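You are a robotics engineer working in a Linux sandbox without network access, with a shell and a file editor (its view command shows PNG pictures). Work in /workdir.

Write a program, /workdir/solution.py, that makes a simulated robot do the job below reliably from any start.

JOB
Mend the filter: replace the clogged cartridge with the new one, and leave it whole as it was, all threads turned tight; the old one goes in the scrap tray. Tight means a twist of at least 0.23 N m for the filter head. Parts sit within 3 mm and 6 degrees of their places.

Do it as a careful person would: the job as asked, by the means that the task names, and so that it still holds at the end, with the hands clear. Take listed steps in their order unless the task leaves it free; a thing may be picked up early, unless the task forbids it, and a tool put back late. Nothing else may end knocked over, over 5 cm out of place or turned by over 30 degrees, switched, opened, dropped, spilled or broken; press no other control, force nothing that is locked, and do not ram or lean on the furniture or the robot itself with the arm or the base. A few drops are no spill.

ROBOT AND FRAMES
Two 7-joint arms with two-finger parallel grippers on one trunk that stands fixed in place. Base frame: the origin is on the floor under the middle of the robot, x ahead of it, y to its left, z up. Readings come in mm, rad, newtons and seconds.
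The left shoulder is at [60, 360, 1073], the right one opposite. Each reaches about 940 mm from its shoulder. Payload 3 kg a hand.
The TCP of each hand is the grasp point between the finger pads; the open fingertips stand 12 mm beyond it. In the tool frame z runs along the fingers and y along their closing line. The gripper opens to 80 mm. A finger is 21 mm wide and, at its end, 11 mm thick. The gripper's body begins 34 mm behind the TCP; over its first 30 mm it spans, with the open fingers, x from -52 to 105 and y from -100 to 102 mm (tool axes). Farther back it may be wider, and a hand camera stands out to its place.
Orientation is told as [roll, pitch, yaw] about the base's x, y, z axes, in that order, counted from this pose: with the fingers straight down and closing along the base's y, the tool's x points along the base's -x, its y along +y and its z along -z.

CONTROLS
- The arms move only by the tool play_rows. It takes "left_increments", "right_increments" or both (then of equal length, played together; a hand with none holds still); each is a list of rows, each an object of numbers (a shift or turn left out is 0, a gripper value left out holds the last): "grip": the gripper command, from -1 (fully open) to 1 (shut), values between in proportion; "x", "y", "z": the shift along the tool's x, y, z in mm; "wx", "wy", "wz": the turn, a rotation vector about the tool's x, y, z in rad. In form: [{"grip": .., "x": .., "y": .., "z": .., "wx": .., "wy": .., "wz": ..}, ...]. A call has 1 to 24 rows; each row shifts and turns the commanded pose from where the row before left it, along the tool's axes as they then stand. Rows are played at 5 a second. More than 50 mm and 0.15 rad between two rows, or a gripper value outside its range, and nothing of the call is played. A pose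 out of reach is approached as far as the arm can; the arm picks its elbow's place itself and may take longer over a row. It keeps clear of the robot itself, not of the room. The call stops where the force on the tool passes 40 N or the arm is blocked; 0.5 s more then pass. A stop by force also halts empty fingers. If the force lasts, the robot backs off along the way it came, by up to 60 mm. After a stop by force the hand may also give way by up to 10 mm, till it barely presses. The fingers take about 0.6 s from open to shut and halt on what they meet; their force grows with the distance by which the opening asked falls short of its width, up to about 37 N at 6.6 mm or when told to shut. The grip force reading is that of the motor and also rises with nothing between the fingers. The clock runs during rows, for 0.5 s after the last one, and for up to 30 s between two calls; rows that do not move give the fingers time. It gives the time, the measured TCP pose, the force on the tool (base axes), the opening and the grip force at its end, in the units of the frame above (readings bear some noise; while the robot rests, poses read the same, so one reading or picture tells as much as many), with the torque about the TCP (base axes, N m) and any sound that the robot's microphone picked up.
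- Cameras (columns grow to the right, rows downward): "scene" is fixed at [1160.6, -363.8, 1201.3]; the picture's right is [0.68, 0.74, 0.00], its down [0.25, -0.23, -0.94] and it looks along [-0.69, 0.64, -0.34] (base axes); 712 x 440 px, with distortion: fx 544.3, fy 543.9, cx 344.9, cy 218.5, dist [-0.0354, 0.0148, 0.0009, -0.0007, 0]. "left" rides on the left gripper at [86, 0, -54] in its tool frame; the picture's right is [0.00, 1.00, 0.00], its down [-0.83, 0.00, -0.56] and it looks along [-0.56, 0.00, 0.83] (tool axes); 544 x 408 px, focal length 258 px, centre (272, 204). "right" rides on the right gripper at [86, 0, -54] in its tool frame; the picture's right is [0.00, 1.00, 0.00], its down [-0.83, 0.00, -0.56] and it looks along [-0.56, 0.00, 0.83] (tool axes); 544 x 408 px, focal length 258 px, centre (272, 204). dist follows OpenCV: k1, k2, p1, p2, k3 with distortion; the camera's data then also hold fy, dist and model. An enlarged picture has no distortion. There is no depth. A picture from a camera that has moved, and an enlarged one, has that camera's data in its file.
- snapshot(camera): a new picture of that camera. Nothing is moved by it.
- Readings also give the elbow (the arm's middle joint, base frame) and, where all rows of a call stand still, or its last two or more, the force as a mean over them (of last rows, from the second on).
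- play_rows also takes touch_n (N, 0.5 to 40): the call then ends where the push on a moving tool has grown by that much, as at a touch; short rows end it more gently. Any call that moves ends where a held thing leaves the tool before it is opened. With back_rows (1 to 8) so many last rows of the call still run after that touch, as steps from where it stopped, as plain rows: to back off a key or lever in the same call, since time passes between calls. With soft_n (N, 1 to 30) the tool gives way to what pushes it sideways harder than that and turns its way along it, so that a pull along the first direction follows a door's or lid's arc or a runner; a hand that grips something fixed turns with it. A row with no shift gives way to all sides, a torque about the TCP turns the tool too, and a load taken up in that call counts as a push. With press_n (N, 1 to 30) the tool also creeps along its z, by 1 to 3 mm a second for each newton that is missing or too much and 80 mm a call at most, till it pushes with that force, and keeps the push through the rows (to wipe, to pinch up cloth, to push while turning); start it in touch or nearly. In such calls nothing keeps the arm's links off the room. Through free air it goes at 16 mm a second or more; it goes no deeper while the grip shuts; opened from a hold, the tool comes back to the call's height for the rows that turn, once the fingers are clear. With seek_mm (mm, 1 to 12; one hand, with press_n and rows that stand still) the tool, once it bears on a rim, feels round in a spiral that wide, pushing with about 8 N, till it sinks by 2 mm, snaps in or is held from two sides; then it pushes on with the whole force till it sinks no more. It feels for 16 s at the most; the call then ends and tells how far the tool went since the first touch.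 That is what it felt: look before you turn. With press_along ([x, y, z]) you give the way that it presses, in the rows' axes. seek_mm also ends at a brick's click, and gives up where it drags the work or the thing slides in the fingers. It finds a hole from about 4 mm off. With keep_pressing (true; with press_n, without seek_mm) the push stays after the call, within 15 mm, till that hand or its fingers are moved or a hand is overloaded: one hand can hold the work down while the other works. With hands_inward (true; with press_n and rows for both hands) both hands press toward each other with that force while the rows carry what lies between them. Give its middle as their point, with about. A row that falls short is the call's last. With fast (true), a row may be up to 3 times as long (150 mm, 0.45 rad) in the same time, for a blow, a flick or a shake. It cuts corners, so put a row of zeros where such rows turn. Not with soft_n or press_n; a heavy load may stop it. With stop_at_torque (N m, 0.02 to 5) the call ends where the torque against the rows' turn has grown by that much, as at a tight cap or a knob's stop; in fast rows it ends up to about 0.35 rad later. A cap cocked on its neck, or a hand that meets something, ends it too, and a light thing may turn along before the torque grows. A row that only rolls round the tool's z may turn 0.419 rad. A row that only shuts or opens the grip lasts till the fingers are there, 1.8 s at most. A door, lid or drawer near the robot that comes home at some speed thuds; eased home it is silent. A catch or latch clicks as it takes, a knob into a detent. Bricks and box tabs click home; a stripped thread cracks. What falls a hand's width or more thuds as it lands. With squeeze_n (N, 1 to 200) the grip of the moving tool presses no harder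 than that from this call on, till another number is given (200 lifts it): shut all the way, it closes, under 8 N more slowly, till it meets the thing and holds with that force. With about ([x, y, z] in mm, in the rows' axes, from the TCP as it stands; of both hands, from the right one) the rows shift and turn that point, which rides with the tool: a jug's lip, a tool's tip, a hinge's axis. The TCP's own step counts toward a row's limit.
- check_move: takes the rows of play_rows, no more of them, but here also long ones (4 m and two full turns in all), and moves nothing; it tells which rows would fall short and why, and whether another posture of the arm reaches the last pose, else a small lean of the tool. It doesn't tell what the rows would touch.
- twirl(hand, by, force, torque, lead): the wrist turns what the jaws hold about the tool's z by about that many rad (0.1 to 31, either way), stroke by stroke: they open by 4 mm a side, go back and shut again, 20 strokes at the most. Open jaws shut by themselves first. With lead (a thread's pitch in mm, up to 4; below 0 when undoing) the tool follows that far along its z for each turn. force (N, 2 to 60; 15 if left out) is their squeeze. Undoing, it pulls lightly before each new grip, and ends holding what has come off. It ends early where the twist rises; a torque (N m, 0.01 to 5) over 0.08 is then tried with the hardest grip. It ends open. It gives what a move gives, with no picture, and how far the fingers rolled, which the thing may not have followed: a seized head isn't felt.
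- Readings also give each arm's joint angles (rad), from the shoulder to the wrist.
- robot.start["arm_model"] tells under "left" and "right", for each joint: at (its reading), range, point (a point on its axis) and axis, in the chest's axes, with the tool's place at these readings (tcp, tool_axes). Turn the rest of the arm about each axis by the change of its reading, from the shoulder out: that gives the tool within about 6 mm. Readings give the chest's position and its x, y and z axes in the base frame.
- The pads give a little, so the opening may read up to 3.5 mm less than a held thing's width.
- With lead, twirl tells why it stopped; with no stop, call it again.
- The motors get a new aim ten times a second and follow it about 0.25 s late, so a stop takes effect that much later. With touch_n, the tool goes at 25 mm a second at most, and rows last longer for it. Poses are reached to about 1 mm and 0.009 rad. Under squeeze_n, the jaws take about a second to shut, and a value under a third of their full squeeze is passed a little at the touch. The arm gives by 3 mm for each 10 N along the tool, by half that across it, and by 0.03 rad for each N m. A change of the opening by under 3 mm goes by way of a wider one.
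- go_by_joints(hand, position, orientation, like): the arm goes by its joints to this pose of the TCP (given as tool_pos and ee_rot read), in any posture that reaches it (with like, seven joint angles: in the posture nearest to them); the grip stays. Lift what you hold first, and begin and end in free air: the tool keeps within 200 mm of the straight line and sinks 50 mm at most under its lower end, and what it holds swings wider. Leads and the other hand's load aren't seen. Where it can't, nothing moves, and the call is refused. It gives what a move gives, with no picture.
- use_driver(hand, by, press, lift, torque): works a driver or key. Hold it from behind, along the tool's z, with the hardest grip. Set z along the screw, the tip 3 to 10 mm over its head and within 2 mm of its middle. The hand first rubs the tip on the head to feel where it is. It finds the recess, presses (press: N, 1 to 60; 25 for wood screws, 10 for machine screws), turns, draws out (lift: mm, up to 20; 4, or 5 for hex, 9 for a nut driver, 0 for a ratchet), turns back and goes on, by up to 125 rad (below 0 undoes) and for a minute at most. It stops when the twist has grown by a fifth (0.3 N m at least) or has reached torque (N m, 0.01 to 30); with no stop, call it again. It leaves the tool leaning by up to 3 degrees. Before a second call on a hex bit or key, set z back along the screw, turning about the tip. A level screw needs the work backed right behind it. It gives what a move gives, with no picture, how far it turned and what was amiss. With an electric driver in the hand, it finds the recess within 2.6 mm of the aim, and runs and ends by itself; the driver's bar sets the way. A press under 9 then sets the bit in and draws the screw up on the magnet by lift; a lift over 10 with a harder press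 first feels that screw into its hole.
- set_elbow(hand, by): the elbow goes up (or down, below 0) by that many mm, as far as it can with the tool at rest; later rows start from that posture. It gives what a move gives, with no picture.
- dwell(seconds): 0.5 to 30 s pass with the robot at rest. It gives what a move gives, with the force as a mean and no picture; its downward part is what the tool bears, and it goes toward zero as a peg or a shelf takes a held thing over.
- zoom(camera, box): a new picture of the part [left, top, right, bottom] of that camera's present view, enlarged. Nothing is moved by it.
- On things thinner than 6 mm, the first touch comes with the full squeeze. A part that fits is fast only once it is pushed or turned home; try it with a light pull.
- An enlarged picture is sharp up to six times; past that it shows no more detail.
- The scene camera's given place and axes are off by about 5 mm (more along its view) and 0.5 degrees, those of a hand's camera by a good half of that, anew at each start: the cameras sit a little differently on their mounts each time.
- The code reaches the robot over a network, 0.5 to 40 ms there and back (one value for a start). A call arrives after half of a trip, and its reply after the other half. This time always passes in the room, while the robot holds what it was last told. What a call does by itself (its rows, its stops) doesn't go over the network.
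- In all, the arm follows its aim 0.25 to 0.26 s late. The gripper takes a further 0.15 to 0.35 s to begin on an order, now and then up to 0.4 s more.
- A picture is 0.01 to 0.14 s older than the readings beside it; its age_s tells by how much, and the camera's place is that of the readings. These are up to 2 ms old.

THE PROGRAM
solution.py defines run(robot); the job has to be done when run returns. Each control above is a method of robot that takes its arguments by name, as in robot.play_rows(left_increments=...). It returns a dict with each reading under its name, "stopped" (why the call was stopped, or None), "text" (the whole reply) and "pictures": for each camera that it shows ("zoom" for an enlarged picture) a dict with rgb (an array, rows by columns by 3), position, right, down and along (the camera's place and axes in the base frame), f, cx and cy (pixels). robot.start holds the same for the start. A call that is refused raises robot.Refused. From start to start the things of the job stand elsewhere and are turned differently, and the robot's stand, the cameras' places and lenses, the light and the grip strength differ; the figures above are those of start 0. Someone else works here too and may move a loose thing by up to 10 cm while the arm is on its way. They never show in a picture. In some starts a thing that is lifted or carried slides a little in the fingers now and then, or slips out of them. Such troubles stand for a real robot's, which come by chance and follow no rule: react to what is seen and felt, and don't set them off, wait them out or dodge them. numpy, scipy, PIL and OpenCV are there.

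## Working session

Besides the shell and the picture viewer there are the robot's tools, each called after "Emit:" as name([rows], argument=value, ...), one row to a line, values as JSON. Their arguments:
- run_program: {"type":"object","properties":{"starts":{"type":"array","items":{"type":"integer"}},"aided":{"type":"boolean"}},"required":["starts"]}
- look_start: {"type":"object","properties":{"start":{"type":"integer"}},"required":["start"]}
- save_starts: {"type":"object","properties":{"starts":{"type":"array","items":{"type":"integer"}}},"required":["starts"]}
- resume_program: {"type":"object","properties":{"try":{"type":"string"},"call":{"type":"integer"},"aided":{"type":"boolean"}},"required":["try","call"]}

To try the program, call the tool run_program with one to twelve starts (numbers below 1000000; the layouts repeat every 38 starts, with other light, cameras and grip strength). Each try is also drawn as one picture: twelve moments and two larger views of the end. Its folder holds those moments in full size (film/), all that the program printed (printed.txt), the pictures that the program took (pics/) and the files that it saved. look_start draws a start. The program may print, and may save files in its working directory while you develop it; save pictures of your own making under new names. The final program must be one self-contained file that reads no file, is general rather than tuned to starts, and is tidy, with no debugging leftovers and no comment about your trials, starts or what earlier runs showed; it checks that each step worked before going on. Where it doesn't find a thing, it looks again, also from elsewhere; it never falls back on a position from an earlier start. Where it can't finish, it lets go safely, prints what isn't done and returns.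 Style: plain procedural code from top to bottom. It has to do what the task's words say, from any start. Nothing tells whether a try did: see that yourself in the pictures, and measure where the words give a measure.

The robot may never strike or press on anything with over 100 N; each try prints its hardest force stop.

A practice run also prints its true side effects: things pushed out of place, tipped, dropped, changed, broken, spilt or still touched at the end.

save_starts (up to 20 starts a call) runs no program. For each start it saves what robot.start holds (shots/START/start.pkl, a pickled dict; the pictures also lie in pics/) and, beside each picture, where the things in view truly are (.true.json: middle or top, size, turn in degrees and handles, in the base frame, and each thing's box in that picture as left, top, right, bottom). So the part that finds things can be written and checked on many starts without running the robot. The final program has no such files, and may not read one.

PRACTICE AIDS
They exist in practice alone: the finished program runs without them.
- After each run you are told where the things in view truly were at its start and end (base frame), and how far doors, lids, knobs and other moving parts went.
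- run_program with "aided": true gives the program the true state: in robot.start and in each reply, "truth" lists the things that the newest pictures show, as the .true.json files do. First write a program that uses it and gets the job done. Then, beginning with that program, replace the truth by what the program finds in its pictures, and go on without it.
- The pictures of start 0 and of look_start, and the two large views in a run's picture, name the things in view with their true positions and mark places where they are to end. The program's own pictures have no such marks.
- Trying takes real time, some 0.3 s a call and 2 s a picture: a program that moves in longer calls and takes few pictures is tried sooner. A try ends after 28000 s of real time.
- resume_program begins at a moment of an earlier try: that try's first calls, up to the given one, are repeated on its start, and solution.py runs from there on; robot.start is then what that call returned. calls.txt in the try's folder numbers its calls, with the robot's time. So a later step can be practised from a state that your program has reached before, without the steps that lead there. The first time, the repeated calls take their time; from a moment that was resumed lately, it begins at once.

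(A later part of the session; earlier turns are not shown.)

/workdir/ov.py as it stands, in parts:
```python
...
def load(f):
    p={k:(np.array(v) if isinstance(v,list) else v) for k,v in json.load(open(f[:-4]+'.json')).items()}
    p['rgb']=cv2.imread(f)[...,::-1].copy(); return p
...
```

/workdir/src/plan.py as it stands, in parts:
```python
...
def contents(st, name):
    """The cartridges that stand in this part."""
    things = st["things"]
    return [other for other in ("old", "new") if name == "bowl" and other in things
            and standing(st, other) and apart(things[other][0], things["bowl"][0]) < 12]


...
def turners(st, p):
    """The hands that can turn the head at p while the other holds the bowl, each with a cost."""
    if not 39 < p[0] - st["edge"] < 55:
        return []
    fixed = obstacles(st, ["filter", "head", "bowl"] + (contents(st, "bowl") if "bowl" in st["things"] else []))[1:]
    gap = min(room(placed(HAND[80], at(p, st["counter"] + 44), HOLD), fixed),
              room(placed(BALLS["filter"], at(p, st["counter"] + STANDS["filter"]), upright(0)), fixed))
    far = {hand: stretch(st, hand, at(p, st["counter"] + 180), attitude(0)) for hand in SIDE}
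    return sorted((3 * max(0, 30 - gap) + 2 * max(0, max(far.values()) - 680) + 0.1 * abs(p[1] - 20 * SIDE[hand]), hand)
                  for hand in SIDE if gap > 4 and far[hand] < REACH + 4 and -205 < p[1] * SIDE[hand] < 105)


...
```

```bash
    places = [(turners(st, p)[0][0] + 0.05 * apart(p, st["things"][name][0]), p) for p in places
              if turners(st, p) and apart(st["bare"], p).min() < 10]
    yaw = azimuth(st["things"][name][1][:, 0])
    return [(cost, p, upright(yaw + more)) for cost, p in sorted(places, key=lambda place: place[0])[:8]
            for more in EVERY_YAW[::2]]


def out_of_the_way(st, name):
    """Bare places near the part, clear of the other things and of the ways that the cartridges go."""
    things, load = st["things"], [name, *contents(st, name)]
    spots = st["bare"][(st["bare"][:, 0] > st["edge"] + 55) & (st["bare"][:, 0] < st["edge"] + 240)]
    fixed = obstacles(st, load)[1:]
    gap = (cdist(spots[:, :2], fixed[:, :2]) - fixed[:, 3]).min(1)
    cost = 0.1 * apart(spots, things[name][0]) + np.maximum(0, 85 - gap) + 0.3 * np.maximum(0, st["edge"] + 90 - spots[:, 0])
    cost += 0.5 * np.maximum(0, [stretch(st, st["out"] or "left", spot + 90 * UP, attitude(0)) - 670 for spot in spots])
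    if name == "head":
        ways = np.vstack([np.linspace(things["bowl"][0], things[end][0], 30) for end in ("tray", "new")])
        cost += 0.4 * np.maximum(0, 70 - cdist(spots[:, :2], ways[:, :2]).min(1))
    cost[gap < 40] = np.inf
    yaw = azimuth(things["bowl" if name == "head" else name][1][:, 0])
    goals = []
    for _ in range(5):
        best = cost.argmin()
        goals += [(cost[best] + 4 * abs(wrap(more)) * (name == "head"), spots[best] + STANDS[name] * UP, upright(yaw + more))
                  for more in EVERY_YAW]
        cost[apart(spots, spots[best]) < 50] = np.inf
    return goals


def in_the_tray(st, name):
    p, R = st["things"]["tray"]
    return [(abs(x) / 3, at(p + x * R[:, 0], st["counter"] + TRAY_FLOOR + STANDS[name]), upright(yaw))
            for x in (0, -30, 30) for yaw in EVERY_YAW]


def in_the_bowl(st, name):
    return [(0, at(st["things"]["bowl"][0], st["counter"] + BOWL_FLOOR + STANDS[name]), upright(yaw)) for yaw in EVERY_YAW]


def on_the_bowl(st, name):
    p, R = st["things"]["bowl"]
    return [(0, at(p, st["counter"] + STANDS["filter"] + THREAD_DEPTH), upright(azimuth(R[:, 0]) - BACK_TURN))]


def back_home(st, name):
    """Where the filter stood, or the nearest place to that with room for it."""
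    p, R = st["home"]
    fixed = obstacles(st, [name])[1:]
    places = [p] + sorted(st["bare"][st["bare"][:, 0] > st["edge"] + 40], key=lambda place: apart(place, p))
    return [(0, next(at(q, p[2]) for q in places if room(placed(BALLS[name], at(q, p[2]), R), fixed) > 2), R)]
EOF
cat > src/work.py <<'EOF'


# ---------------------------------------------------------------- taking and putting

def note_hold(st, parts):
    """Remember how these parts sit in the hand."""
    p, R = pose(st, st["out"])
    st["held"] = {name: (R.T @ (q - p), R.T @ Q) for name, (q, Q) in parts.items()}
    st["things"].update(parts)


def seize(st, name, p, R, opening, width):
    """Come down on the part with the tool at this pose, and shut the fingers on it."""
    hand = st["out"]
    jaws(st, hand, opening)
    settle(st, hand, p + 30 * UP, R)
    if move(st, hand, p + 10 * UP, R, 5, touch_n=6):
        raise Trouble(f"the hand met something over the {TITLES[name]}")
    settle(st, hand, p + 10 * UP, R)
    # Astride the pipe, the fingertips find the top of the head.
    astride = opening == 40
    touched = move(st, hand, p - 6 * astride * UP, R, 2, touch_n=4)
    if touched != astride and abs(pose(st, hand)[0][2] - p[2]) > 3:
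        raise Trouble(f"the {TITLES[name]} isn't felt where it was seen")
    jaws(st, hand, 0)
    if abs(st["now"][hand + "_opening"] - width) > 4:
        raise Trouble(f"the fingers missed the {TITLES[name]}")
    (here, axes), (q, Q) = pose(st, hand), st["things"][name]
    shift = axes[:, 1] * ((here - q) @ axes[:, 1]) + astride * (here[2] - p[2]) * UP
    if name in ("filter", "head"):
        Q = upright(wrap(heading(axes) - azimuth(Q[:, 0]), np.pi / 2)) @ Q
    parts = {other: (st["things"][other][0] + shift, st["things"][other][1]) for other in contents(st, name)}
    st.update(opening=opening, width=width)
    note_hold(st, {name: (q + shift, Q), **parts})


def release(st, by):
    st["held"] = {}
    jaws(st, st["out"], st["opening"])
    rise(st, st["out"], by)


def hover(st, name, q, Q):
    """Look at the part from above the place where it is to be taken. True if it hadn't moved."""
    p, R = st["things"][name]
    fly(st, st["out"], at(p + R @ q - 30 * (R @ Q)[:, 2], max(st["counter"] + 130, (p + R @ q)[2] + 68)), R @ Q)
    view = picture(st, st["out"])
    if not locate(st, view, name):
        raise Trouble(f"the {TITLES[name]} isn't where it was")
    before = obstacles(st, [name])
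    notice_moves(st, [view, picture(st, "scene")], [other for other in in_sight(st) if other != name])
    return (apart(st["things"][name][0], p) < 10 and abs(st["things"][name][0][2] - p[2]) < 12
            and np.trace(R.T @ st["things"][name][1]) > 2.9 and np.array_equal(before, obstacles(st, [name])))


def check_hold(st, view, name):
    """See whether the part has slid in the fingers."""
    p, R = st["things"][name]
    q, Q, share = fit(st, [view], "pipe" if name in ("filter", "head") else name, p, R, [3, 3, 4, 0.1, 0.1, 0.05])
    slide = np.linalg.norm(placed(BALLS[name], q, Q) - placed(BALLS[name], p, R), axis=1).max()
    if share > 0.45 and slide > 3:
        note_hold(st, {**in_hand(st), name: (q, Q)})


def carry(st, p, R):
    hand = st["out"]
    poses = [pose(st, hand)]
    for number, (q, Q) in enumerate(route(st, p, R)):
        poses += path(st, hand, poses[-1], [q], Q, 15 if number else 10)[1:]
        if number == 0:
            poses += poses[-1:]
    play(st, hand, rows_along(poses) + STILL)


def put(st, name, where, base):
    """Carry the held part to one of the goals that where gives, and set it down there by touch."""
    hand, goals = st["out"], where(st, name)
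    for arrived in range(5):
        cost, p, R = best_goal(st, hand, pose(st, hand), st["things"][name], st["opening"], goals,
                               obstacles(st, [*st["held"], *base]))
        if cost == np.inf:
            raise Trouble(f"the {TITLES[name]} can't be put down from this hold")
        if arrived and apart(p, pose(st, hand)[0]) < 12 and np.trace(R.T @ pose(st, hand)[1]) > 2.95:
            break
        carry(st, p, R)
        view = picture(st, hand)
        check_hold(st, view, name)
        if base:
            follow_base(st, view, base[0])
            goals = where(st, name)
    else:
        raise Trouble(f"the place for the {TITLES[name]} keeps changing")
    height = pose(st, hand)[0][2]
    nudges = [np.zeros(3)] + [3 * level(k * np.pi / 3) for k in range(6) if "bowl" in base]
    for nudge in nudges:
        settle(st, hand, at(p + nudge, height), R)
        if not move(st, hand, p + nudge - 10 * UP, R, 3, touch_n=4):
            raise Trouble(f"nothing bears the {TITLES[name]}")
        if pose(st, hand)[0][2] < p[2] + 13:
            break
        height = pose(st, hand)[0][2] + 6
        rise(st, hand, 6)
    else:
        raise Trouble(f"something is in the way of the {TITLES[name]}")
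    release(st, 65)
    jaws(st, hand, 80)
    view = picture(st, hand)
    if not locate(st, view, name):
        raise Trouble(f"the {TITLES[name]} isn't where it was put")
    if name in ("old", "new") and "bowl" in base:
        follow_base(st, view, "bowl")


def follow_base(st, view, base):
    """Look again at the bowl or the tray; what stands in the bowl goes with it."""
    inside, before = contents(st, base), st["things"][base][0]
    if not locate(st, view, base):
        raise Trouble(f"the {TITLES[base]} isn't where it was")
    if apart(st["things"][base][0], before) > 8:
        for name in inside:
            st["things"][name] = at(st["things"][base][0], st["things"][name][0][2]), st["things"][name][1]


def shift(st, name, where, base=()):
    """Take a part and put it at one of the goals that where gives, or at a halt on the way there."""
    for _ in range(4):
        goal, under = where, list(base)
        way = choose_way(st, name, goal(st, name), under) if standing(st, name) or where is in_the_tray else None
        if not way:
            goal, under = out_of_the_way, []
            way = choose_way(st, name, goal(st, name), under)
        if not way:
            raise Trouble(f"there is no way to take the {TITLES[name]}")
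        q, Q, opening, width = way
        if hover(st, name, q, Q):
            p, R = st["things"][name]
            if name == "filter" and not st["home"]:
                st["home"] = p, R
            seize(st, name, p + R @ q, R @ Q, opening, width)
            return put(st, name, goal, under)
    raise Trouble(f"the {TITLES[name]} keeps moving")


# ---------------------------------------------------------------- the thread

def take_pipe(st, yaw):
    """Take the head by its pipe, right over the bowl's middle, with the tool at this yaw."""
    p = at(st["things"]["bowl"][0], st["things"]["head"][0][2] + 2.3)
    seize(st, "head", p, attitude(yaw), 40, 24)


def clamp(st, name):
    """One hand holds the bowl from the front, the other the head's pipe from above."""
    things, counter = st["things"], st["counter"]
    p, R = things[name]
    turner = turners(st, p)[0][1]
    holder = OTHER[turner]
    park(st)
    st["now"] = st["robot"].go_by_joints(hand=holder, position=[410, 80 * SIDE[holder], counter + 120],
                                         orientation=[0, 0.14 - np.pi / 2, 0], like=[1.5, 0.2, -0.45, 2.72, -2.03, 1.23, -3.31])
    st.update(holder=holder, out=turner)
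    move(st, holder, at(p - [100, 0, 0], counter + 70), HOLD)
    yaw = easy_yaw(st, turner, p) + wrap(azimuth(R[:, 0]) - easy_yaw(st, turner, p), np.pi)
    if not hover(st, name, np.zeros(3), R.T @ attitude(yaw)):
        raise Trouble("something was moved")
    p = things[name][0]
    grasp = np.array([min(p[0] - 3, st["edge"] + 48), p[1], counter + 44])
    settle(st, holder, grasp - [57, 0, 0], HOLD, 30)
    if move(st, holder, grasp, HOLD, 5, touch_n=8):
        raise Trouble("the holding hand met something")
    settle(st, holder, grasp, HOLD)
    jaws(st, holder, 0)
    if abs(st["now"][holder + "_opening"] - 55) > 3 or not locate(st, picture(st, turner), name):
        raise Trouble("the holding hand missed the bowl")
    p, R = things[name]
    if name == "filter":
        st["home"] = st["home"] or things["filter"]
        things.update(head=things.pop("filter"), bowl=(p, R), old=(at(p, counter + BOWL_FLOOR + STANDS["old"]), R))
    things["bowl"] = np.array([p[0], pose(st, holder)[0][1], counter + STANDS["bowl"]]), things["bowl"][1]
    take_pipe(st, yaw + wrap(azimuth(R[:, 0]) - yaw, np.pi))


def unclamp(st):
    """The holding hand opens and draws back from the counter."""
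    holder = st["holder"]
    jaws(st, holder, 80)
    p, R = pose(st, holder)
    if p[0] > st["edge"] - 30:
        move(st, holder, at([st["edge"] - 30, p[1]], p[2]), R, 15)
        move(st, holder, at([st["edge"] - 55, p[1]], st["counter"] + 74), R)
    move(st, holder, np.array([410, 80 * SIDE[holder], st["counter"] + 120]), HOLD)


def regrip(st):
    """Take the pipe anew, half a turn of the wrist toward the middle of its range."""
    hand = st["out"]
    release(st, 32)
    p, R = pose(st, hand)
    move(st, hand, p, attitude(heading(R) + np.pi))
    take_pipe(st, heading(R) + np.pi)


def twist(st, angle, step, pitch=0, **options):
    """Turn the held head, the undoing way for an angle above 0."""
    count = int(abs(angle) / step) + 1
    row = {"wz": float(-angle / count), "z": float(-angle / count * pitch / 2 / np.pi)}
    return play(st, st["out"], [row] * count + STILL, **options)


def wrist(st):
    return wrist_turn(st, st["out"], *pose(st, st["out"]))


def torque(st):
    """The twist between the two hands."""
    return (st["now"][st["out"] + "_moment"][2] - st["now"][st["holder"] + "_moment"][2]) / 2


def head_turned(st):
    """How far the head stands turned against the bowl from how it was."""
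    return wrap(azimuth(st["things"]["head"][1][:, 0]) - azimuth(st["things"]["bowl"][1][:, 0]))


def undo_thread(st):
    """Turn the head back, stroke by stroke, until it follows a light pull."""
    hand = st["out"]
    for _ in range(10):
        if wrist(st) > 0.7:
            regrip(st)
        twist(st, np.pi / 2 - wrist(st), 0.14, THREAD_PITCH)
        before = pose(st, hand)[0][2]
        play(st, hand, [{"z": -2}] * 3 + STILL * 2)
        if st["now"][hand + "_mean force"][2] > -3.5 and pose(st, hand)[0][2] > before + 3.5:
            return rise(st, hand, 6)
        play(st, hand, [{"z": 2}] * 3 + STILL)
    raise Trouble("the head doesn't come off")


def tighten_thread(st):
    """Seat the head as it stood on the bowl, and turn it down until it is tight. True if it went all the way."""
    hand = st["out"]
    if wrist(st) > 2:
        regrip(st)
    twist(st, 0.03 - head_turned(st), 0.07, press_n=3)
    play(st, hand, STILL, press_n=6, seek_mm=5)
    for _ in range(60):
        if torque(st) < 0.12:
            if wrist(st) < -0.8:
                regrip(st)
            twist(st, -1.55, 0.075, press_n=4, stop_at_torque=0.17)
        else:
            twist(st, -0.03, 0.02)
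        if torque(st) > TIGHT:
            return st["things"]["head"][0][2] < st["counter"] + STANDS["filter"] + 3.5
    raise Trouble("the head doesn't get tight")


def unscrew(st, name):
    clamp(st, name)
    undo_thread(st)
    unclamp(st)
    put(st, "head", out_of_the_way, [])


def screw_on(st):
    clamp(st, "head")
    for again in (True, True, False):
        home = tighten_thread(st)
        if home and (abs(head_turned(st)) < 0.09 or not again):
            break
        undo_thread(st)
        twist(st, wrap(-BACK_TURN - head_turned(st) + 2) - 2, 0.14)
        p, R = pose(st, st["out"])
        move(st, st["out"], p - 25 * UP, R, 2, touch_n=4)
    else:
        raise Trouble("the head binds before it is down")
    release(st, 65)
    jaws(st, st["out"], 80)
    things = st["things"]
    things["filter"] = at(things.pop("bowl")[0], st["counter"] + STANDS["filter"]), things.pop("head")[1]
    del things["new"]
    unclamp(st)


# ---------------------------------------------------------------- the job

def at_home(st):
    (p, R), (_, q, Q) = st["things"]["filter"], back_home(st, "filter")[0]
    return apart(p, q) < 2 + st["homings"] and np.trace(R.T @ Q) > 1 + 2 * np.cos(0.05 + 0.02 * st["homings"])


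def advance(st):
    """Do the next step of the job. False when none is left."""
    things = st["things"]
    whole, mended = "filter" in things, "new" not in things
    if whole and not mended:
        if not standing(st, "filter") or not turners(st, things["filter"][0]):
            shift(st, "filter", at_the_edge)
        elif len(st["calibrated"]) < 2:
            calibrate(st, OTHER[st["calibrated"][0]])
        else:
            unscrew(st, "filter")
    elif capped(st):
        if not turners(st, things["head"][0]):
            shift(st, "head", out_of_the_way)
        elif "new" in contents(st, "bowl"):
            screw_on(st)
        else:
            unscrew(st, "head")
    elif "old" in things and not binned(st):
        shift(st, "old", in_the_tray, ["tray"])
    elif not whole:
        if not standing(st, "bowl") or not turners(st, things["bowl"][0]):
            shift(st, "bowl", at_the_edge)
        elif "new" not in contents(st, "bowl"):
            shift(st, "new", in_the_bowl, ["bowl"])
        else:
            shift(st, "head", on_the_bowl, ["bowl", "new"])
    elif not at_home(st):
        st["homings"] += 1
        shift(st, "filter", back_home)
    else:
        return False
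    return True


def let_go(st):
    """Put down whatever is held, and take the hands off everything."""
    hand = st["out"]
    if st["held"] and not st["holder"]:
        try:
            put(st, next(iter(st["held"])), out_of_the_way, [])
        except (Trouble, st["robot"].Refused):
            if st["held"]:
                p, R = pose(st, hand)
                move(st, hand, at(p, st["counter"] + 12), R, 3, touch_n=4)
    elif st["held"]:
        p, R = pose(st, hand)
        move(st, hand, at(p, st["counter"] + 12), R, 3, touch_n=4)
    st["held"] = {}
    if hand:
        jaws(st, hand, st["now"][hand + "_opening"] + 18)
        rise(st, hand, max(0, st["counter"] + TRAVEL_HEIGHT - pose(st, hand)[0][2]))
        jaws(st, hand, 80)
    if st["holder"]:
        unclamp(st)


def look_over(st):
    """Find every part anew."""
    for name in sorted(st["things"], key=lambda name: name != "head"):
        if name in in_sight(st):
            find(st, name)


def left_undone(st):
    things = st["things"]
    if st["bare"] is None or "new" in things:
        return "the cartridge is not replaced" if "head" not in things else "the filter is still open"
    return "the filter is not back in its place" if binned(st) else "the old cartridge is not in the scrap tray"


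def run(robot):
    st = dict(robot=robot, now=robot.start, mount={camera: np.zeros(6) for camera in ("scene", *SIDE)}, calibrated=[],
              counter=None, edge=None, bare=None, views=[], things={}, home=None, homings=0,
              out=None, holder=None, held={}, opening=80, width=0)
    done, unsure, troubles = False, False, 0
    for _ in range(50):
        try:
            if unsure:
                let_go(st)
            if st["bare"] is None:
                survey(st)
            elif unsure:
                look_over(st)
            unsure = False
            if not advance(st):
                look_over(st)
                done = not advance(st)
        except (Trouble, robot.Refused) as trouble:
            print("Looking again, since", trouble)
            unsure, troubles = True, troubles + 1
        if done or troubles > 8:
            break
    try:
        if not done:
            print("Not done:", left_undone(st))
            let_go(st)
        park(st)
    except (Trouble, robot.Refused) as trouble:
        print("The hands are not parked, since", trouble)
EOF
python3 - <<'EOF'
s=open('/workdir/src/parts.py').read()
s=s.replace('TIGHT = 0.42\n','TIGHT = 0.42\nBACK_TURN = 0.35\n')
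s=s.replace('STANDS = {','TITLES = {"filter": "filter", "head": "filter head", "bowl": "bowl", "old": "clogged cartridge",\n          "new": "new cartridge", "tray": "scrap tray"}\nSTANDS = {')
open('/workdir/src/parts.py','w').write(s)
EOF
cat > src/dev.py <<'EOF'


# ======== development wrapper (not part of the final program)
import sys, time, pickle, traceback, functools
NAMES = {'filter bowl': 'bowl', 'filter head': 'head', 'clogged cartridge': 'old', 'new cartridge': 'new', 'scrap tray': 'tray'}
DEV = dict(T={}, log=[], depth=0, st=None)
np.set_printoptions(precision=1, suppress=True, linewidth=200)
def dprint(*a):
    st = DEV['st']
    print(f"{st['now']['clock']:6.1f}" if st else '', ' ' * DEV['depth'], *a, file=DEV['f'], flush=True)
def absorb(r):
    DEV['seen'] = set()
    for t in r.get('truth') or []:
        if t['name'] in NAMES:
            k = NAMES[t['name']]; DEV['T'][k] = t; DEV['seen'].add(k)
def err(name, p, R):
    k = 'head' if name == 'filter' else name
    if k not in DEV['T']: return f"{p}"
    t = DEV['T'][k]; c = np.array(t['centre'], float)
    e = p - (22 * R[:, 2] if k == 'head' else 0) - c
    y = f" dyaw {np.degrees(wrap(azimuth(R[:, 0]) - np.radians(t['yaw']), np.pi)):.1f}" if k in ('head', 'tray') else ''
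    flag = ' <<<<' if np.linalg.norm(e) > 4 and k in DEV['seen'] else ''
    return f"{p} err {e}{y} tilt {np.degrees(tilt(R)):.0f}/{t['tilt']}{'' if k in DEV['seen'] else ' (stale)'}{flag}"
def picture(st, camera):
    r = st['robot'].snapshot(camera=camera); absorb(r); pic = r['pictures'][camera]
    DEV['log'].append(dict(camera=camera, pic=pic, truth=r.get('truth'), things=dict(st['things']), held=dict(st['held']), mount=dict(st['mount']),
                           counter=st['counter'], edge=st['edge'], caller=[f.name for f in traceback.extract_stack() if f.name not in ('inner',)][-4:-1], clock=st['now']['clock']))
    v = prepare(pic, camera); v['n'] = len(DEV['log']) - 1
    return v
def traced(fname, after=None, before=None):
    f = globals()[fname]
    @functools.wraps(f)
    def inner(st, *a, **k):
        DEV['st'] = st; t0 = time.process_time()
        if before: dprint(fname, before(st, *a, **k)); DEV['depth'] += 1
        try: r = f(st, *a, **k)
        except Exception as e:
            if not getattr(e, 'told', 0): dprint('!!', fname, repr(e)); e.told = 1
            raise
        finally:
            if before: DEV['depth'] -= 1
        if after:
            s = after(st, r, *a, **k); dt = time.process_time() - t0
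            if s is not None: dprint(fname, s, f'[{dt:.0f}s]' if dt > 2.5 and not before else '')
        return r
    globals()[fname] = inner
def tool(st, h=None):
    h = h or st['out']; p, R = pose(st, h)
    return f"{h[0]} {p} yaw {heading(R):.2f} lean {np.pi - tilt(R):.2f} w {st['now'][h + '_opening']}"
_fit = fit
def fit(*a, **k):
    r = _fit(*a, **k); DEV.setdefault('shares', []).append(round(float(r[2]), 2)); return r
_sighting = sighting
def sighting(*a, **k):
    DEV['shares'] = []; return _sighting(*a, **k)
traced('locate', lambda st, r, view, name, span=130: f"#{view.get('n')} {name} " + (err(name, *st['things'][name]) if r else 'NOT FOUND') + f" {DEV['shares']}")
_nm = notice_moves
def notice_moves(st, views, names):
    b = dict(st['things']); _nm(st, views, names)
    for n in names:
        if b[n] is not st['things'][n]: dprint('NOTICED', n, b[n][0], '->', err(n, *st['things'][n]))
traced('first_sight', lambda st, r: f"counter {st['counter']} " + ' | '.join(n + ' ' + err(n, *t) for n, t in st['things'].items()))
traced('calibrate', lambda st, r, hand: f"{hand} counter {st['counter']:.1f} mount {st['mount'][hand][:3]} {np.degrees(st['mount'][hand][3:])} {err('filter', *st['things']['filter'])} {DEV['shares'][-2:]}")
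traced('front_edge', lambda st, r, *a: r)
traced('survey', lambda st, r: f"bare {len(st['bare'])} scene {st['mount']['scene'][:3]}", lambda st: '')
traced('shift', None, lambda st, name, where, base=(): f"{name} {where.__name__}")
traced('choose_way', lambda st, r, name, *a: None if r else f"{name} NONE")
traced('reachable', lambda st, r, hand, poses: None if r else f"NO {hand} {[(p, round(heading(R), 2), round(np.pi - tilt(R), 2)) for p, R in poses]}")
traced('seize', lambda st, r, name, p, *a: f"{name} {tool(st)} dz {pose(st, st['out'])[0][2] - p[2]:.1f}")
traced('route', lambda st, r, p, R: f"to {p} n {len(r)} z {[int(q[2] - p[2]) for q, _ in r[::3]]}")
_ch = check_hold
def check_hold(st, view, name):
    b = st['things'][name]; _ch(st, view, name)
    dprint(f"check_hold #{view['n']}", name, err(name, *st['things'][name]), DEV['shares'][-1], '' if b is st['things'][name] else 'SLID from ' + err(name, *b))
_release = release
def release(st, by):
    if by > 40: dprint('release', tool(st), [f"{n} {st['things'][n][0]}" for n in st['held']])
    _release(st, by)
traced('clamp', lambda st, r, name: tool(st, st['holder']), lambda st, name: name)
traced('undo_thread', lambda st, r: f"{tool(st)} turned {np.degrees(head_turned(st)):.0f}", lambda st: '')
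traced('tighten_thread', lambda st, r: f"{r} torque {torque(st):.2f} z {st['things']['head'][0][2]:.1f} turned {np.degrees(head_turned(st)):.1f}", lambda st: f"turned {np.degrees(head_turned(st)):.1f} z {st['things']['head'][0][2]:.1f}")
traced('twist', lambda st, r, angle, step, pitch=0, **k: None if pitch or (abs(angle) > 1.5 and not r) else f"{angle:.2f} {r} T {torque(st):.2f} turned {np.degrees(head_turned(st)):.1f} z {st['things']['head'][0][2]:.1f}")
traced('look_over', None, lambda st: '')
traced('let_go', None, lambda st: '')
_play = play
def play(st, hand, rows, **o):
    r = _play(st, hand, rows, **o)
    snd = [l for l in st['now']['text'].split('\n') if 'sound' in l or 'heard' in l]
    if snd: dprint('SOUND', snd)
    if r and 'as was asked' not in st['now']['stopped']: dprint('STOP', st['now']['stopped'][:120])
    if 'seek_mm' in o: dprint('seek', tool(st), f"turned {np.degrees(head_turned(st)):.1f}")
    return r
_run = run
def run(robot):
    DEV['f'] = open('out.txt', 'w'); absorb(robot.start)
    try: _run(robot)
    except Exception:
        traceback.print_exc(file=DEV['f']); print('CRASH', traceback.format_exc()[-300:])
    finally:
        dprint('END cpu', round(time.process_time()), 'pics', len(DEV['log']), ' | '.join(f"{k} {t['centre']} y{t['yaw']} t{t['tilt']}" for k, t in DEV['T'].items()))
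        pickle.dump(DEV['log'], open('log.pkl', 'wb'))
EOF
cat > mk.sh <<'EOF'
#!/bin/bash
cd /workdir
cat src/head.py src/parts.py src/vis.py src/motion.py src/find.py src/plan.py src/work.py > final.py
if [ "$1" = final ]; then cp final.py solution.py; else cat final.py src/dev.py $1 > solution.py; fi
python3 -c "import solution" && wc -l final.py
EOF
./mk.sh; python3 -m pyflakes final.py 2>&1 | head
cat > t_first.py <<'EOF'
import final as F, ds, time, numpy as np, types
for i in range(0,38):
    s,T=ds.start(i); st=dict(robot=types.SimpleNamespace(start=s),mount={c:np.zeros(6) for c in('scene','left','right')},things={})
    t=time.time(); F.first_sight(st)
    e=[F.apart(st['things'][a][0],np.array(T[b]['centre'])) for a,b in(('filter','bowl'),('new','new'),('tray','tray')) if 'centre' in T[b]]
    print(i,st['counter'],np.round(e),round(time.time()-t,1),end=' | ')
EOF
python3 t_first.py
```

```text
1192 final.py
python3.13: No module named pyflakes
0 782.5 [9. 4. 7.] 3.8 | 1 772.5 [3. 6. 7.] 3.5 | 2 772.5 [ 9.  8. 21.] 4.2 | 3 772.5 [22.  6. 10.] 4.0 | 4 772.5 [ 6.  6. 15.] 3.7 | 5 772.5 [ 6.  4. 18.] 4.2 | 6 782.5 [ 4. 12. 11.] 4.0 | 7 782.5 [5. 1. 7.] 4.1 | 8 772.5 [ 8.  5. 10.] 3.9 | 9 772.5 [ 7. 10. 10.] 3.9 | 10 767.5 [3. 2. 7.] 4.6 | 11 782.5 [14. 10.  9.] 4.1 | 12 777.5 [ 4.  4. 48.] 2.9 | 13 772.5 [ 1.  7. 15.] 3.6 | 14 777.5 [ 3.  5. 10.] 3.4 | 15 782.5 [12.  4. 10.] 3.1 | 16 782.5 [18.  4.  7.] 2.9 | 17 772.5 [13.  8.  7.] 2.7 | 18 772.5 [26.  3. 18.] 2.8 | 19 777.5 [ 7.  5. 18.] 3.4 | 20 772.5 [ 5.  3. 35.] 2.4 | 21 767.5 [ 8.  0. 28.] 1.9 | 22 782.5 [10.  3.  9.] 2.2 | 23 782.5 [ 4.  8. 16.] 2.5 | 24 772.5 [ 3.  2. 15.] 4.0 | 25 772.5 [15.  6.  9.] 3.9 | 26 772.5 [ 5.  4. 16.] 3.6 | 27 782.5 [21.  1. 43.] 3.9 | 28 767.5 [ 3.  5. 27.] 3.9 | 29 787.5 [19.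  5. 13.] 4.0 | 30 772.5 [19.  7. 18.] 3.4 | 31 782.5 [16.  2.  7.] 3.3 | 32 782.5 [4. 6. 8.] 3.2 | 33 787.5 [ 8.  9. 14.] 3.4 | 34 772.5 [10.  7. 27.] 3.1 | 35 772.5 [ 5.  3. 18.] 2.6 | 36 762.5 [10.  6.  3.] 2.9 | 37 772.5 [10.  3. 18.] 4.1 | 
```

Emit:
run_program(starts=[0,21], aided=true)

```text
start 0: the program ran to its end; ended at 55 s after 24 calls; force stops 0; side effects: none; picture: runs/014_start0/film.png
truly, at the start (base frame, mm): filter bowl middle [656.0, 282.0, 819.0], turned -55.0 degrees; new cartridge middle [811.0, 323.0, 830.0], turned -14.0 degrees; filter head middle [656.0, 282.0, 879.0], turned -55.0 degrees; tray top [710.0, -15.0, 784.0], turned 0.0 degrees; scrap tray middle [710.0, -15.0, 792.0], turned 0.0 degrees
truly, at the end (base frame, mm): filter bowl middle [656.0, 282.0, 819.0], turned -55.0 degrees; new cartridge middle [811.0, 323.0, 830.0], turned -14.0 degrees; filter head middle [656.0, 282.0, 879.0], turned -55.0 degrees; tray top [710.0, -15.0, 784.0], turned 0.0 degrees
truly, parts that move: right upper drawer slides from 0 (shut) to 410 (open) mm: 0 at the start, 0 to 0 on the way, 0 at the end
CRASH ") else []))
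                                                     ~~~~~~~~^^^^^^^^^^^^
  File "solution.py", line 627, in contents
    and standing(st, other) and apart(things[other][0], things["bowl"][0]) < 12]
                                                        ~~~~~~^^^^^^^^
KeyError: 'bowl'

start 21: the program ran to its end; ended at 55 s after 24 calls; force stops 0; side effects: none; picture: runs/014_start21/film.png
truly, at the start (base frame, mm): filter bowl middle [709.0, -8.0, 819.0], turned -13.0 degrees; new cartridge middle [595.0, 68.0, 830.0], turned 24.0 degrees; filter head middle [709.0, -8.0, 879.0], turned -13.0 degrees; tray top [610.0, -165.0, 784.0], turned 0.0 degrees; lid middle [830.0, 300.0, 828.0], turned -90.0 degrees; body butter jar middle [830.0, 300.0, 805.0], turned -90.0 degrees; scrap tray middle [610.0, -165.0, 792.0], turned 0.0 degrees; hairbrush middle [910.0, 179.0, 800.0], turned 172.0 degrees
truly, at the end (base frame, mm): filter bowl middle [709.0, -8.0, 819.0], turned -13.0 degrees; new cartridge middle [595.0, 68.0, 830.0], turned 24.0 degrees; filter head middle [709.0, -8.0, 879.0], turned -13.0 degrees; tray top [610.0, -165.0, 784.0], turned 0.0 degrees; scrap tray middle [610.0, -165.0, 792.0], turned 0.0 degrees
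CRASH ") else []))
                                                     ~~~~~~~~^^^^^^^^^^^^
  File "solution.py", line 627, in contents
    and standing(st, other) and apart(things[other][0], things["bowl"][0]) < 12]
                                                        ~~~~~~^^^^^^^^
KeyError: 'bowl'
```

```bash
cd /workdir && head -12 runs/014_start0/out.txt; head -12 runs/014_start21/out.txt
python3 - <<'EOF'
s=open('/workdir/src/plan.py').read()
s=s.replace('''if name == "bowl" and other in things
''','''if name == "bowl" and name in things and other in things
''')
s=s.replace('''["filter", "head", "bowl"] + (contents(st, "bowl") if "bowl" in st["things"] else []))[1:]''','''["filter", "head", "bowl", *contents(st, "bowl")])[1:]''')
open('/workdir/src/plan.py','w').write(s)
EOF
./mk.sh
```

```text
   0.0  survey 
   0.0   first_sight counter 782.5 tray [716.7 -16.7 795. ] err [ 6.7 -1.7  3. ] dyaw 0.0 tilt 0/0 <<<< | filter [647.8 284.9 903.5] err [-8.2  2.9  2.5] dyaw 55.0 tilt 0/0 <<<< | new [811.2 327.3 832.5] err [0.2 4.3 2.5] tilt 0/0 <<<< [3s]
  38.6   calibrate left counter 779.9 mount [ 1.2  0.4 -6.1] [-0.   0.1 -0. ] [656.2 281.8 900.9] err [ 0.2 -0.2 -0.1] dyaw 0.4 tilt 0/0 [0.71, 0.71] [4s]
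  42.1   front_edge 584.183759383602 
  44.4   front_edge 584.183759383602 
  48.5   locate #5 new [809.2 322.9 834.1] err [-1.8 -0.1  4.1] tilt 0/0 <<<< [1.0] 
  51.5   locate #6 tray [708.3 -15.  792.7] err [-1.7 -0.   0.7] dyaw 0.1 tilt 0/0 [1.0] 
  55.2  survey bare 4403 scene [-1.1 -0.3 -7.6] 
  55.2  shift filter at_the_edge
  55.2   !! choose_way KeyError('bowl')
Traceback (most recent call last):
  File "solution.py", line 1288, in run
   0.0  survey 
Traceback (most recent call last):
  File "solution.py", line 1288, in run
1192 final.py
```

Emit:
run_program(starts=[0,21], aided=true)

```text
start 0: the program ran to its end; ended at 1528 s after 892 calls; force stops 0; side effects: none; picture: runs/015_start0/film.png
truly, at the start (base frame, mm): filter bowl middle [656.0, 282.0, 819.0], turned -55.0 degrees; new cartridge middle [811.0, 323.0, 830.0], turned -14.0 degrees; filter head middle [656.0, 282.0, 879.0], turned -55.0 degrees; tray top [710.0, -15.0, 784.0], turned 0.0 degrees; scrap tray middle [710.0, -15.0, 792.0], turned 0.0 degrees
truly, at the end (base frame, mm): filter bowl middle [634.0, 103.0, 819.0], turned -68.0 degrees; filter head middle [634.0, 103.0, 880.0], turned -7.0 degrees; clogged cartridge middle [710.0, -16.0, 834.0], turned -68.0 degrees; tray top [710.0, -15.0, 784.0], turned 0.0 degrees
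truly, parts that move: right upper drawer slides from 0 (shut) to 410 (open) mm: 0 at the start, 0 to 0 on the way, 0 at the end; counter cupboard door turns from 0 (shut) to 105 (open) degrees: 0 at the start, 0 to 0 on the way, 0 at the end
Looking again, since the filter head isn't where it was put
Looking again, since the hand doesn't get where it should be
Looking again, since the head doesn't get tight
Looking again, since the head doesn't get tight
Looking again, since the hand met something over the filter head
Looking again, since the filter head isn't felt where it was seen
Looking again, since the filter head isn't felt where it was seen
Looking again, since the filter head isn't felt where it was seen
Looking again, since the filter head isn't felt where it was seen
Not done: the filter is still open

start 21: the program ran to its end; ended at 582 s after 361 calls; force stops 17, the hardest at 54 N; side effects: none; picture: runs/015_start21/film.png
truly, at the start (base frame, mm): filter bowl middle [709.0, -8.0, 819.0], turned -13.0 degrees; new cartridge middle [595.0, 68.0, 830.0], turned 24.0 degrees; filter head middle [709.0, -8.0, 879.0], turned -13.0 degrees; tray top [610.0, -165.0, 784.0], turned 0.0 degrees; lid middle [830.0, 300.0, 828.0], turned -90.0 degrees; body butter jar middle [830.0, 300.0, 805.0], turned -90.0 degrees; scrap tray middle [610.0, -165.0, 792.0], turned 0.0 degrees; hairbrush middle [910.0, 179.0, 800.0], turned 172.0 degrees
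truly, at the end (base frame, mm): filter bowl middle [649.0, -45.0, 819.0], turned -13.0 degrees; new cartridge middle [595.0, 68.0, 830.0], turned 24.0 degrees; filter head middle [649.0, -45.0, 884.0], turned -12.0 degrees; tray top [610.0, -165.0, 784.0], turned 0.0 degrees; scrap tray middle [610.0, -165.0, 792.0], turned 0.0 degrees
truly, parts that move: counter cupboard door turns from 0 (shut) to 105 (open) degrees: 0 at the start, 0 to 0 on the way, 0 at the end; right upper drawer slides from 0 (shut) to 410 (open) mm: 0 at the start, 0 to 0 on the way, 0 at the end
Looking again, since stopped in row 17 (right hand): the force on the tool passed its limit at 40 N (the readings are from after the stop); the commanded pose is now the measured one
Looking again, since stopped in row 4 (left hand): the force on the tool passed its limit at 51 N (the readings are from after the stop); the commanded pose is now the measured one
Looking again, since stopped in row 4 (left hand): the force on the tool passed its limit at 54 N (the readings are from after the stop); the commanded pose is now the measured one
Looking again, since stopped in row 5 (left hand): the force on the tool passed its limit at 51 N (the readings are from after the stop); the commanded pose is now the measured one
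Looking again, since stopped in row 4 (left hand): the force on the tool passed its limit at 49 N (the readings are from after the stop); the commanded pose is now the measured one
Looking again, since stopped in row 4 (left hand): the force on the tool passed its limit at 52 N (the readings are from after the stop); the commanded pose is now the measured one
Looking again, since stopped in row 4 (left hand): the force on the tool passed its limit at 48 N (the readings are from after the stop); the commanded pose is now the measured one
Looking again, since stopped in row 4 (left hand): the force on the tool passed its limit at 52 N (the readings are from after the stop); the commanded pose is now the measured one
Looking again, since stopped in row 4 (left hand): the force on the tool passed its limit at 53 N (the readings are from after the stop); the commanded pose is now the measured one
Not done: the filter is still open
```

```bash
cd /workdir && head -95 runs/015_start0/out.txt | cut -c1-190; echo; sed -n 9,45p runs/015_start21/out.txt | cut -c1-190
```

```text
   0.0  survey 
   0.0   first_sight counter 782.5 tray [716.7 -16.7 795. ] err [ 6.7 -1.7  3. ] dyaw 0.0 tilt 0/0 <<<< | filter [647.8 284.9 903.5] err [-8.2  2.9  2.5] dyaw 55.0 tilt 0/0 <<<< | new [811.2
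  38.4   calibrate left counter 779.8 mount [ 1.1  0.2 -5.8] [-0.   0.1  0. ] [656.1 281.8 900.8] err [ 0.1 -0.2 -0.2] dyaw 0.6 tilt 0/0 [0.72, 0.71] [4s]
  42.0   front_edge 583.1378817319004 
  44.2   front_edge 584.1378817319004 
  48.3   locate #5 new [809.3 323.  833.9] err [-1.7  0.   3.9] tilt 0/0 <<<< [1.0] 
  51.3   locate #6 tray [708.3 -15.2 792.8] err [-1.7 -0.2  0.8] dyaw 0.0 tilt 0/0 [1.0] 
  55.0  survey bare 4402 scene [-1.1 -0.2 -7.8] 
  55.0  shift filter at_the_edge
  59.4   locate #8 filter [655.7 281.4 900.9] err [-0.3 -0.6 -0.1] dyaw -0.6 tilt 0/0 [0.81] 
  71.0   seize filter l [655.1 281.8 903.5] yaw -0.97 lean 0.00 w 23.9 dz 0.3 
  71.0   route to [630.8 120.5 903.1] n 13 z [16, 16, 16, 16, 17] 
  75.2   check_hold #10 filter [630.3 121.  918.8] err [ 0.2 -0.1 -0.2] dyaw 0.2 tilt 0/0 0.73 
  82.0   release l [631.7 121.1 903.6] yaw -0.97 lean 0.00 w 23.9 ['filter [632.1 120.6 901.3]']
  86.2   locate #11 filter [632.  120.5 900.8] err [-0.  -0.5 -0.2] dyaw 0.9 tilt 0/0 [0.82] 
 101.6  calibrate right counter 779.8 mount [-1.6  0.2 -3.4] [ 0.  -0.1 -0. ] [632.4 120.8 900.8] err [ 0.4 -0.3 -0.2] dyaw 0.7 tilt 0/0 [0.72, 0.72] [6s]
 101.6  clamp filter
 126.6   locate #15 filter [633.2 120.8 900.9] err [ 1.2 -0.2 -0.1] dyaw -0.1 tilt 0/0 [0.66] 
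 137.5   locate #17 filter [633.1 120.1 900.9] err [ 1.1 -0.9 -0.1] dyaw -0.2 tilt 0/0 [0.66] 
 152.5   seize head r [633.3 122.1 903.7] yaw 2.16 lean 0.00 w 24.1 dz 0.5 
 152.5  clamp l [630.6 121.3 824.3] yaw -0.00 lean 1.43 w 55.2 
 152.5  undo_thread 
 178.5   seize head r [635.4 120.3 903.7] yaw -0.09 lean 0.01 w 24.0 dz -0.5 
 208.4   seize head r [633.2 121.3 905.3] yaw -0.10 lean 0.00 w 24.1 dz -0.4 
 239.7   seize head r [634.4 120.4 906.2] yaw -0.09 lean 0.00 w 23.8 dz -0.4 
 271.6   seize head r [633.1 120.1 907.6] yaw -0.09 lean 0.01 w 24.1 dz -0.2 
 300.3   seize head r [632.9 120.5 908.7] yaw -0.09 lean 0.00 w 23.9 dz -0.5 
 332.8   seize head r [633.6 120.6 910.1] yaw -0.11 lean 0.01 w 23.8 dz -0.5 
 341.9  undo_thread r [634.5 120.1 923.3] yaw 3.05 lean 0.01 w 23.8 turned 51 
 348.0  route to [ 674.6 -150.6  838.1] n 21 z [120, 120, 93, 40, 40, 40, 17] 
 356.6  check_hold #18 head [ 675.8 -150.3  856.8] err [1.5 0.1 1.8] dyaw -0.3 tilt 2/1 0.74 SLID from [ 673.8 -148.2  854.8] err [-0.2  1.8 -0.2] dyaw -0.2 tilt 0/1
 361.4  release r [ 672.  -149.5  838.6] yaw 2.16 lean 0.02 w 23.8 ['head [ 673.6 -151.   838.3]']
 365.4  locate #19 head [ 674.  -150.3  836. ] err [ 1.  -0.3 -0. ] dyaw -0.0 tilt 0/0 [0.84] 
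 365.4  shift old in_the_tray
 384.2   locate #20 old [633.1 121.3 833.9] err [ 1.1  0.3 -1.1] tilt 0/0 [1.0] 
 396.9   seize old r [632.4 122.4 873.4] yaw 0.79 lean 0.01 w 40.6 dz 0.5 
 396.9   route to [708.6 -15.1 873.3] n 13 z [89, 89, 36, 36, 36] 
 403.5   check_hold #22 old [707.2 -15.5 872.5] err [ 0.2 -0.5  2.5] tilt 1/0 1.0 SLID from [707.  -14.7 869.2] err [ 0.   0.3 -0.8] tilt 0/0
 403.5   locate #22 tray [708.1 -17.2 792.4] err [-1.9 -2.2  0.4] dyaw -0.0 tilt 0/0 [0.62] 
 409.5   release r [708.4 -16.4 872.9] yaw 0.59 lean 0.03 w 40.6 ['old [709.3 -16.7 836.7]']
 413.7   locate #23 old [711.  -15.5 832.9] err [ 1.   0.5 -1.1] tilt 0/0 [1.0] 
 413.7  shift new in_the_bowl
 424.6   locate #24 new [808.7 323.8 833.7] err [-2.3  0.8  3.7] tilt 0/0 <<<< [1.0] 
 439.4   seize new l [809.2 323.5 872.8] yaw -0.39 lean 0.01 w 40.2 dz 0.1 
 439.4   route to [633.5 120.5 873.9] n 21 z [11, 11, 11, 11, 11, 87, 87] 
 446.7   check_hold #26 new [632.9 121.7 922.8] err [-2.1  0.7  3.8] tilt 0/0 <<<< 0.9 
 446.7   locate #26 bowl [631.7 121.5 818.8] err [-0.3 -0.5 -0.2] tilt 0/0 [0.46] 
 455.3   release l [631.4 120.7 877.8] yaw -0.39 lean 0.01 w 40.2 ['new [630.9 120.8 838.7]']
 459.5   locate #27 new [633.7 118.7 834.7] err [ 0.7 -1.3 -0.3] tilt 0/0 [0.99] 
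 459.5   locate #27 bowl [632.5 119.1 818.8] err [-0.5 -0.9 -0.2] tilt 0/0 [0.52] 
 459.5  shift head on_the_bowl
 471.5   locate #28 head [ 673.6 -150.5  835.9] err [ 0.6 -0.5 -0.1] dyaw 0.1 tilt 0/0 [0.86] 
 485.8   seize head r [ 674.4 -150.7  838.2] yaw 2.16 lean 0.00 w 23.9 dz 0.0 
 485.8   route to [632.6 118.4 911.1] n 21 z [-55, -32, -25, -1, -25, 46, 46] 
 494.3   check_hold #30 head [632.  121.7 956.4] err [0.1 1.1 2.4] dyaw -0.3 tilt 2/0 0.58 SLID from [631.9 119.4 954.2] err [-0.  -0.6  0.2] dyaw -0.1 tilt 0/0
 494.3   locate #30 bowl [633.7 118.  818.8] err [ 0.7 -2.  -0.2] tilt 0/0 [0.44] 
 499.6   release r [634.8 115.1 914.8] yaw 1.81 lean 0.03 w 23.9 ['head [634.7 118.  914.7]']
 504.0   locate #31 head NOT FOUND [0.5, 0.38, 0.3, 0.45] 
 504.0   !! shift Trouble("the filter head isn't where it was put")
 504.0  let_go 
 507.1  look_over 
 513.8   locate #32 head [633.3 118.3 908.3] err [ 0.3 -1.6 -0.7] dyaw 1.1 tilt 0/0 [0.83] 
 520.4   locate #33 tray [707.3 -17.1 792.5] err [-2.7 -2.1  0.5] dyaw -0.2 tilt 0/0 [0.81] 
 521.7   locate #34 old [709.8 -16.1 833.8] err [-0.2 -0.1 -0.2] tilt 0/0 [1.0] 
 521.7  clamp head
 536.1   locate #35 head [633.7 119.7 908.9] err [ 0.8 -0.4 -0.1] dyaw 1.2 tilt 0/0 [0.7] 
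 546.6   !! clamp Trouble("the hand doesn't get where it should be")
 546.6  let_go 
 554.5  look_over 
 566.5   locate #37 head [633.3 118.2 908.6] err [ 0.3 -1.7 -0.4] dyaw 1.8 tilt 0/0 [0.77] 
 573.1   locate #38 tray [707.9 -17.1 792.5] err [-2.1 -2.1  0.5] dyaw -0.2 tilt 0/0 [0.83] 
 574.4   locate #39 old [710.1 -15.8 833.6] err [ 0.1  0.2 -0.4] tilt 0/0 [1.0] 
 574.4  clamp head
 588.9   locate #40 head [633.6 119.5 909. ] err [ 0.7 -0.6  0. ] dyaw 1.2 tilt 0/0 [0.68] 
 599.8   locate #42 head [633.6 118.4 909.6] err [ 0.6 -0.7  0.6] dyaw 1.2 tilt 0/0 [0.55] 
 613.8   seize head r [634.2 120.6 911. ] yaw 1.83 lean 0.00 w 24.3 dz -0.9 
 613.8  clamp l [631.1 119.3 823.7] yaw -0.00 lean 1.43 w 55.2 
 613.8  tighten_thread turned -18.9 z 908.7
 615.9   twist 0.36 False T -1.32 turned -0.6 z 908.7 
 632.8   seek r [636.6 119.6 911. ] yaw 2.11 lean 0.00 w 25.2 turned -3.2
 655.4   seize head r [634.9 118.8 910.5] yaw -2.58 lean 0.00 w 24.0 dz 0.1 
 656.3   STOP stopped in row 2 (left hand): the arm was blocked (arm near the other arm); the commanded pose is now the measured one
 656.3   twist -1.55 True T -0.07 turned -93.9 z 908.1 
 684.3   seize head r [635.2 119.3 909.2] yaw -2.58 lean 0.00 w 23.9 dz -0.4 
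 717.7   seize head r [632.2 117.1 908. ] yaw -2.53 lean 0.01 w 24.0 dz -0.1 
 718.6   STOP stopped in row 2 (right hand): the arm was blocked (arm near the other arm); the commanded pose is now the measured one
 718.6   twist -1.55 True T -0.04 turned -90.2 z 905.6 
 719.4   STOP stopped in row 2 (left hand): the arm was blocked (arm near the other arm); the commanded pose is now the measured one
 719.4   twist -1.55 True T -0.01 turned -90.5 z 905.6 
 720.2   STOP stopped in row 2 (left hand): the arm was blocked (arm near the other arm); the commanded pose is now the measured one
 720.2   twist -1.55 True T 0.01 turned -90.8 z 905.6 
 721.0   STOP stopped in row 2 (left hand): the arm was blocked (arm near the other arm); the commanded pose is now the measured one
 721.0   twist -1.55 True T 0.01 turned -91.4 z 905.5 
 721.8   STOP stopped in row 2 (right hand): the arm was blocked (arm near the other arm); the commanded pose is now the measured one
 721.8   twist -1.55 True T 0.04 turned -91.8 z 905.5 

  52.4  shift filter at_the_edge
  57.7   locate #8 filter [709.3  -7.9 900.9] err [ 0.3  0.1 -0.1] dyaw 0.3 tilt 0/0 [0.87] 
  67.2   seize filter r [709.   -7.6 903.4] yaw -0.22 lean 0.01 w 24.1 dz 0.2 
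  67.2   route to [533.  -19.9 903.2] n 14 z [17, 17, 17, 17, 17] 
  71.7   check_hold #10 filter [534.2 -20.2 918.4] err [ 0.  -0.2  0.4] dyaw 0.2 tilt 0/1 0.68 
  75.2   release r [533.3 -19.6 903.4] yaw -0.22 lean 0.01 w 24.1 ['filter [533.6 -19.7 901.1]']
  79.2   locate #11 filter [533.  -19.6 901.1] err [ 0.1 -0.6  0.1] dyaw 0.7 tilt 0/0 [0.84] 
  93.9  calibrate left counter 779.9 mount [ 1.1 -0.6  1.9] [ 0.1 -0.  -0. ] [532.4 -20.  900.9] err [-0.6 -0.9 -0.1] dyaw 0.4 tilt 0/0 [0.91, 0.91] [4s]
  93.9  clamp filter
 117.3   locate #15 filter [533.7 -20.5 901.1] err [ 0.7 -1.5  0.1] dyaw 1.8 tilt 0/0 [0.77] 
 127.7   locate #17 filter [533.8 -21.7 901.1] err [ 0.8 -0.7  0.1] dyaw 1.4 tilt 0/0 [0.86] 
 140.2   seize head r [533.8 -20.4 903.4] yaw 2.94 lean 0.00 w 24.1 dz 0.0 
 140.2  clamp l [530.9 -20.7 824. ] yaw 0.01 lean 1.43 w 55.4 
 140.2  undo_thread 
 157.1   seize head r [533.9 -21.1 903.5] yaw -0.20 lean 0.00 w 24.3 dz 0.1 
 184.4   seize head r [533.8 -20.9 904.6] yaw -0.17 lean 0.01 w 24.3 dz -0.3 
 215.2   seize head r [533.1 -20.1 906. ] yaw -0.16 lean 0.00 w 23.9 dz -0.0 
 245.9   seize head r [533.  -20.9 907.2] yaw -0.17 lean 0.00 w 24.1 dz -0.5 
 255.0  undo_thread r [532.5 -21.  918.9] yaw 2.97 lean 0.00 w 24.1 turned 2 
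 261.8  route to [646.4 -30.  838.2] n 10 z [120, 120, 120, 20] 
 265.9  let_go 
 273.0  look_over 
 286.6   locate #18 head [621.8 -27.1 906.1] err [-0.4 -1.   0.1] dyaw 1.1 tilt 1/0 [0.78] 
 288.5   locate #19 tray [ 608.1 -166.4  793.1] err [-1.9 -1.4  1.1] dyaw 0.3 tilt 0/0 [0.99] 
 294.1   locate #20 new [594.9  67.5 828.6] err [-0.1 -0.5 -1.4] tilt 0/0 [1.0] 
 294.1  shift head out_of_the_way
 296.8   locate #21 head [620.6 -26.8 906.4] err [-1.8 -0.7  0.5] dyaw 0.1 tilt 1/0 [0.85] 
 313.2   seize head l [621.7 -26.9 908.5] yaw -0.19 lean 0.01 w 24.4 dz -0.2 
 313.2   route to [647.1 -30.6 838.2] n 5 z [21, 17] 
 314.6   !! shift Trouble('stopped in row 4 (left hand): the force on the tool passed its limit at 51 N (the readings are from after the stop); the commanded pose is now the measured one')
 314.6  let_go 
 314.6   route to [647.1 -30.6 838.2] n 5 z [20, 17] 
 321.3  look_over 
 327.8   locate #23 head [625.3 -29.3 906.2] err [ 0.  -0.3  0.2] dyaw 1.0 tilt 1/0 [0.75] 
 329.6   locate #24 tray [ 608.4 -166.4  793.2] err [-1.6 -1.4  1.2] dyaw 0.2 tilt 0/0 [0.99] 
 335.5   locate #25 new [595.5  67.5 827.6] err [ 0.5 -0.5 -2.4] tilt 0/0 [1.0] 
 335.5  shift head out_of_the_way
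```

```bash
cd /workdir && cat > lp.py <<'EOF'
import pickle,sys,cv2,numpy as np
# lp.py cols width run:n,n,n ...
cols,w=int(sys.argv[1]),int(sys.argv[2]); ims=[]
for a in sys.argv[3:]:
    d,ns=a.split(':'); L=pickle.load(open(f'runs/{d}/log.pkl','rb'))
    for n in ns.split(','):
        im=cv2.resize(L[int(n)]['pic']['rgb'],(w,w*3//4),interpolation=cv2.INTER_AREA)[:,:,::-1].copy(); cv2.putText(im,f'{d} #{n}',(3,14),0,.45,(0,0,255),1); ims.append(im)
while len(ims)%cols: ims.append(ims[0]*0)
cv2.imwrite('v/a.png',np.vstack([np.hstack(ims[i:i+cols]) for i in range(0,len(ims),cols)]))
EOF
python3 lp.py 3 480 015_start0:31,36,42 015_start21:16,17,18; sed -n 96,135p runs/015_start0/out.txt | grep -v -e STOP -e 'twist -1.55 True' | cut -c1-160; ls runs/015_start0/film; awk '$2>535 && $2<548' runs/015_start0/calls.txt
```

```text
00_0s.png
01_55s.png
02_113s.png
03_170s.png
04_277s.png
05_405s.png
06_633s.png
07_782s.png
08_941s.png
09_1158s.png
10_1391s.png
11_1528s.png
296 536.1 s play_rows
297 536.1 s snapshot
298 536.3 s snapshot
299 539.2 s play_rows
300 540.4 s play_rows
301 541.5 s play_rows
302 543.6 s play_rows
303 544.4 s play_rows
304 545.1 s play_rows
305 545.8 s play_rows
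306 546.6 s play_rows
307 547.3 s play_rows
```

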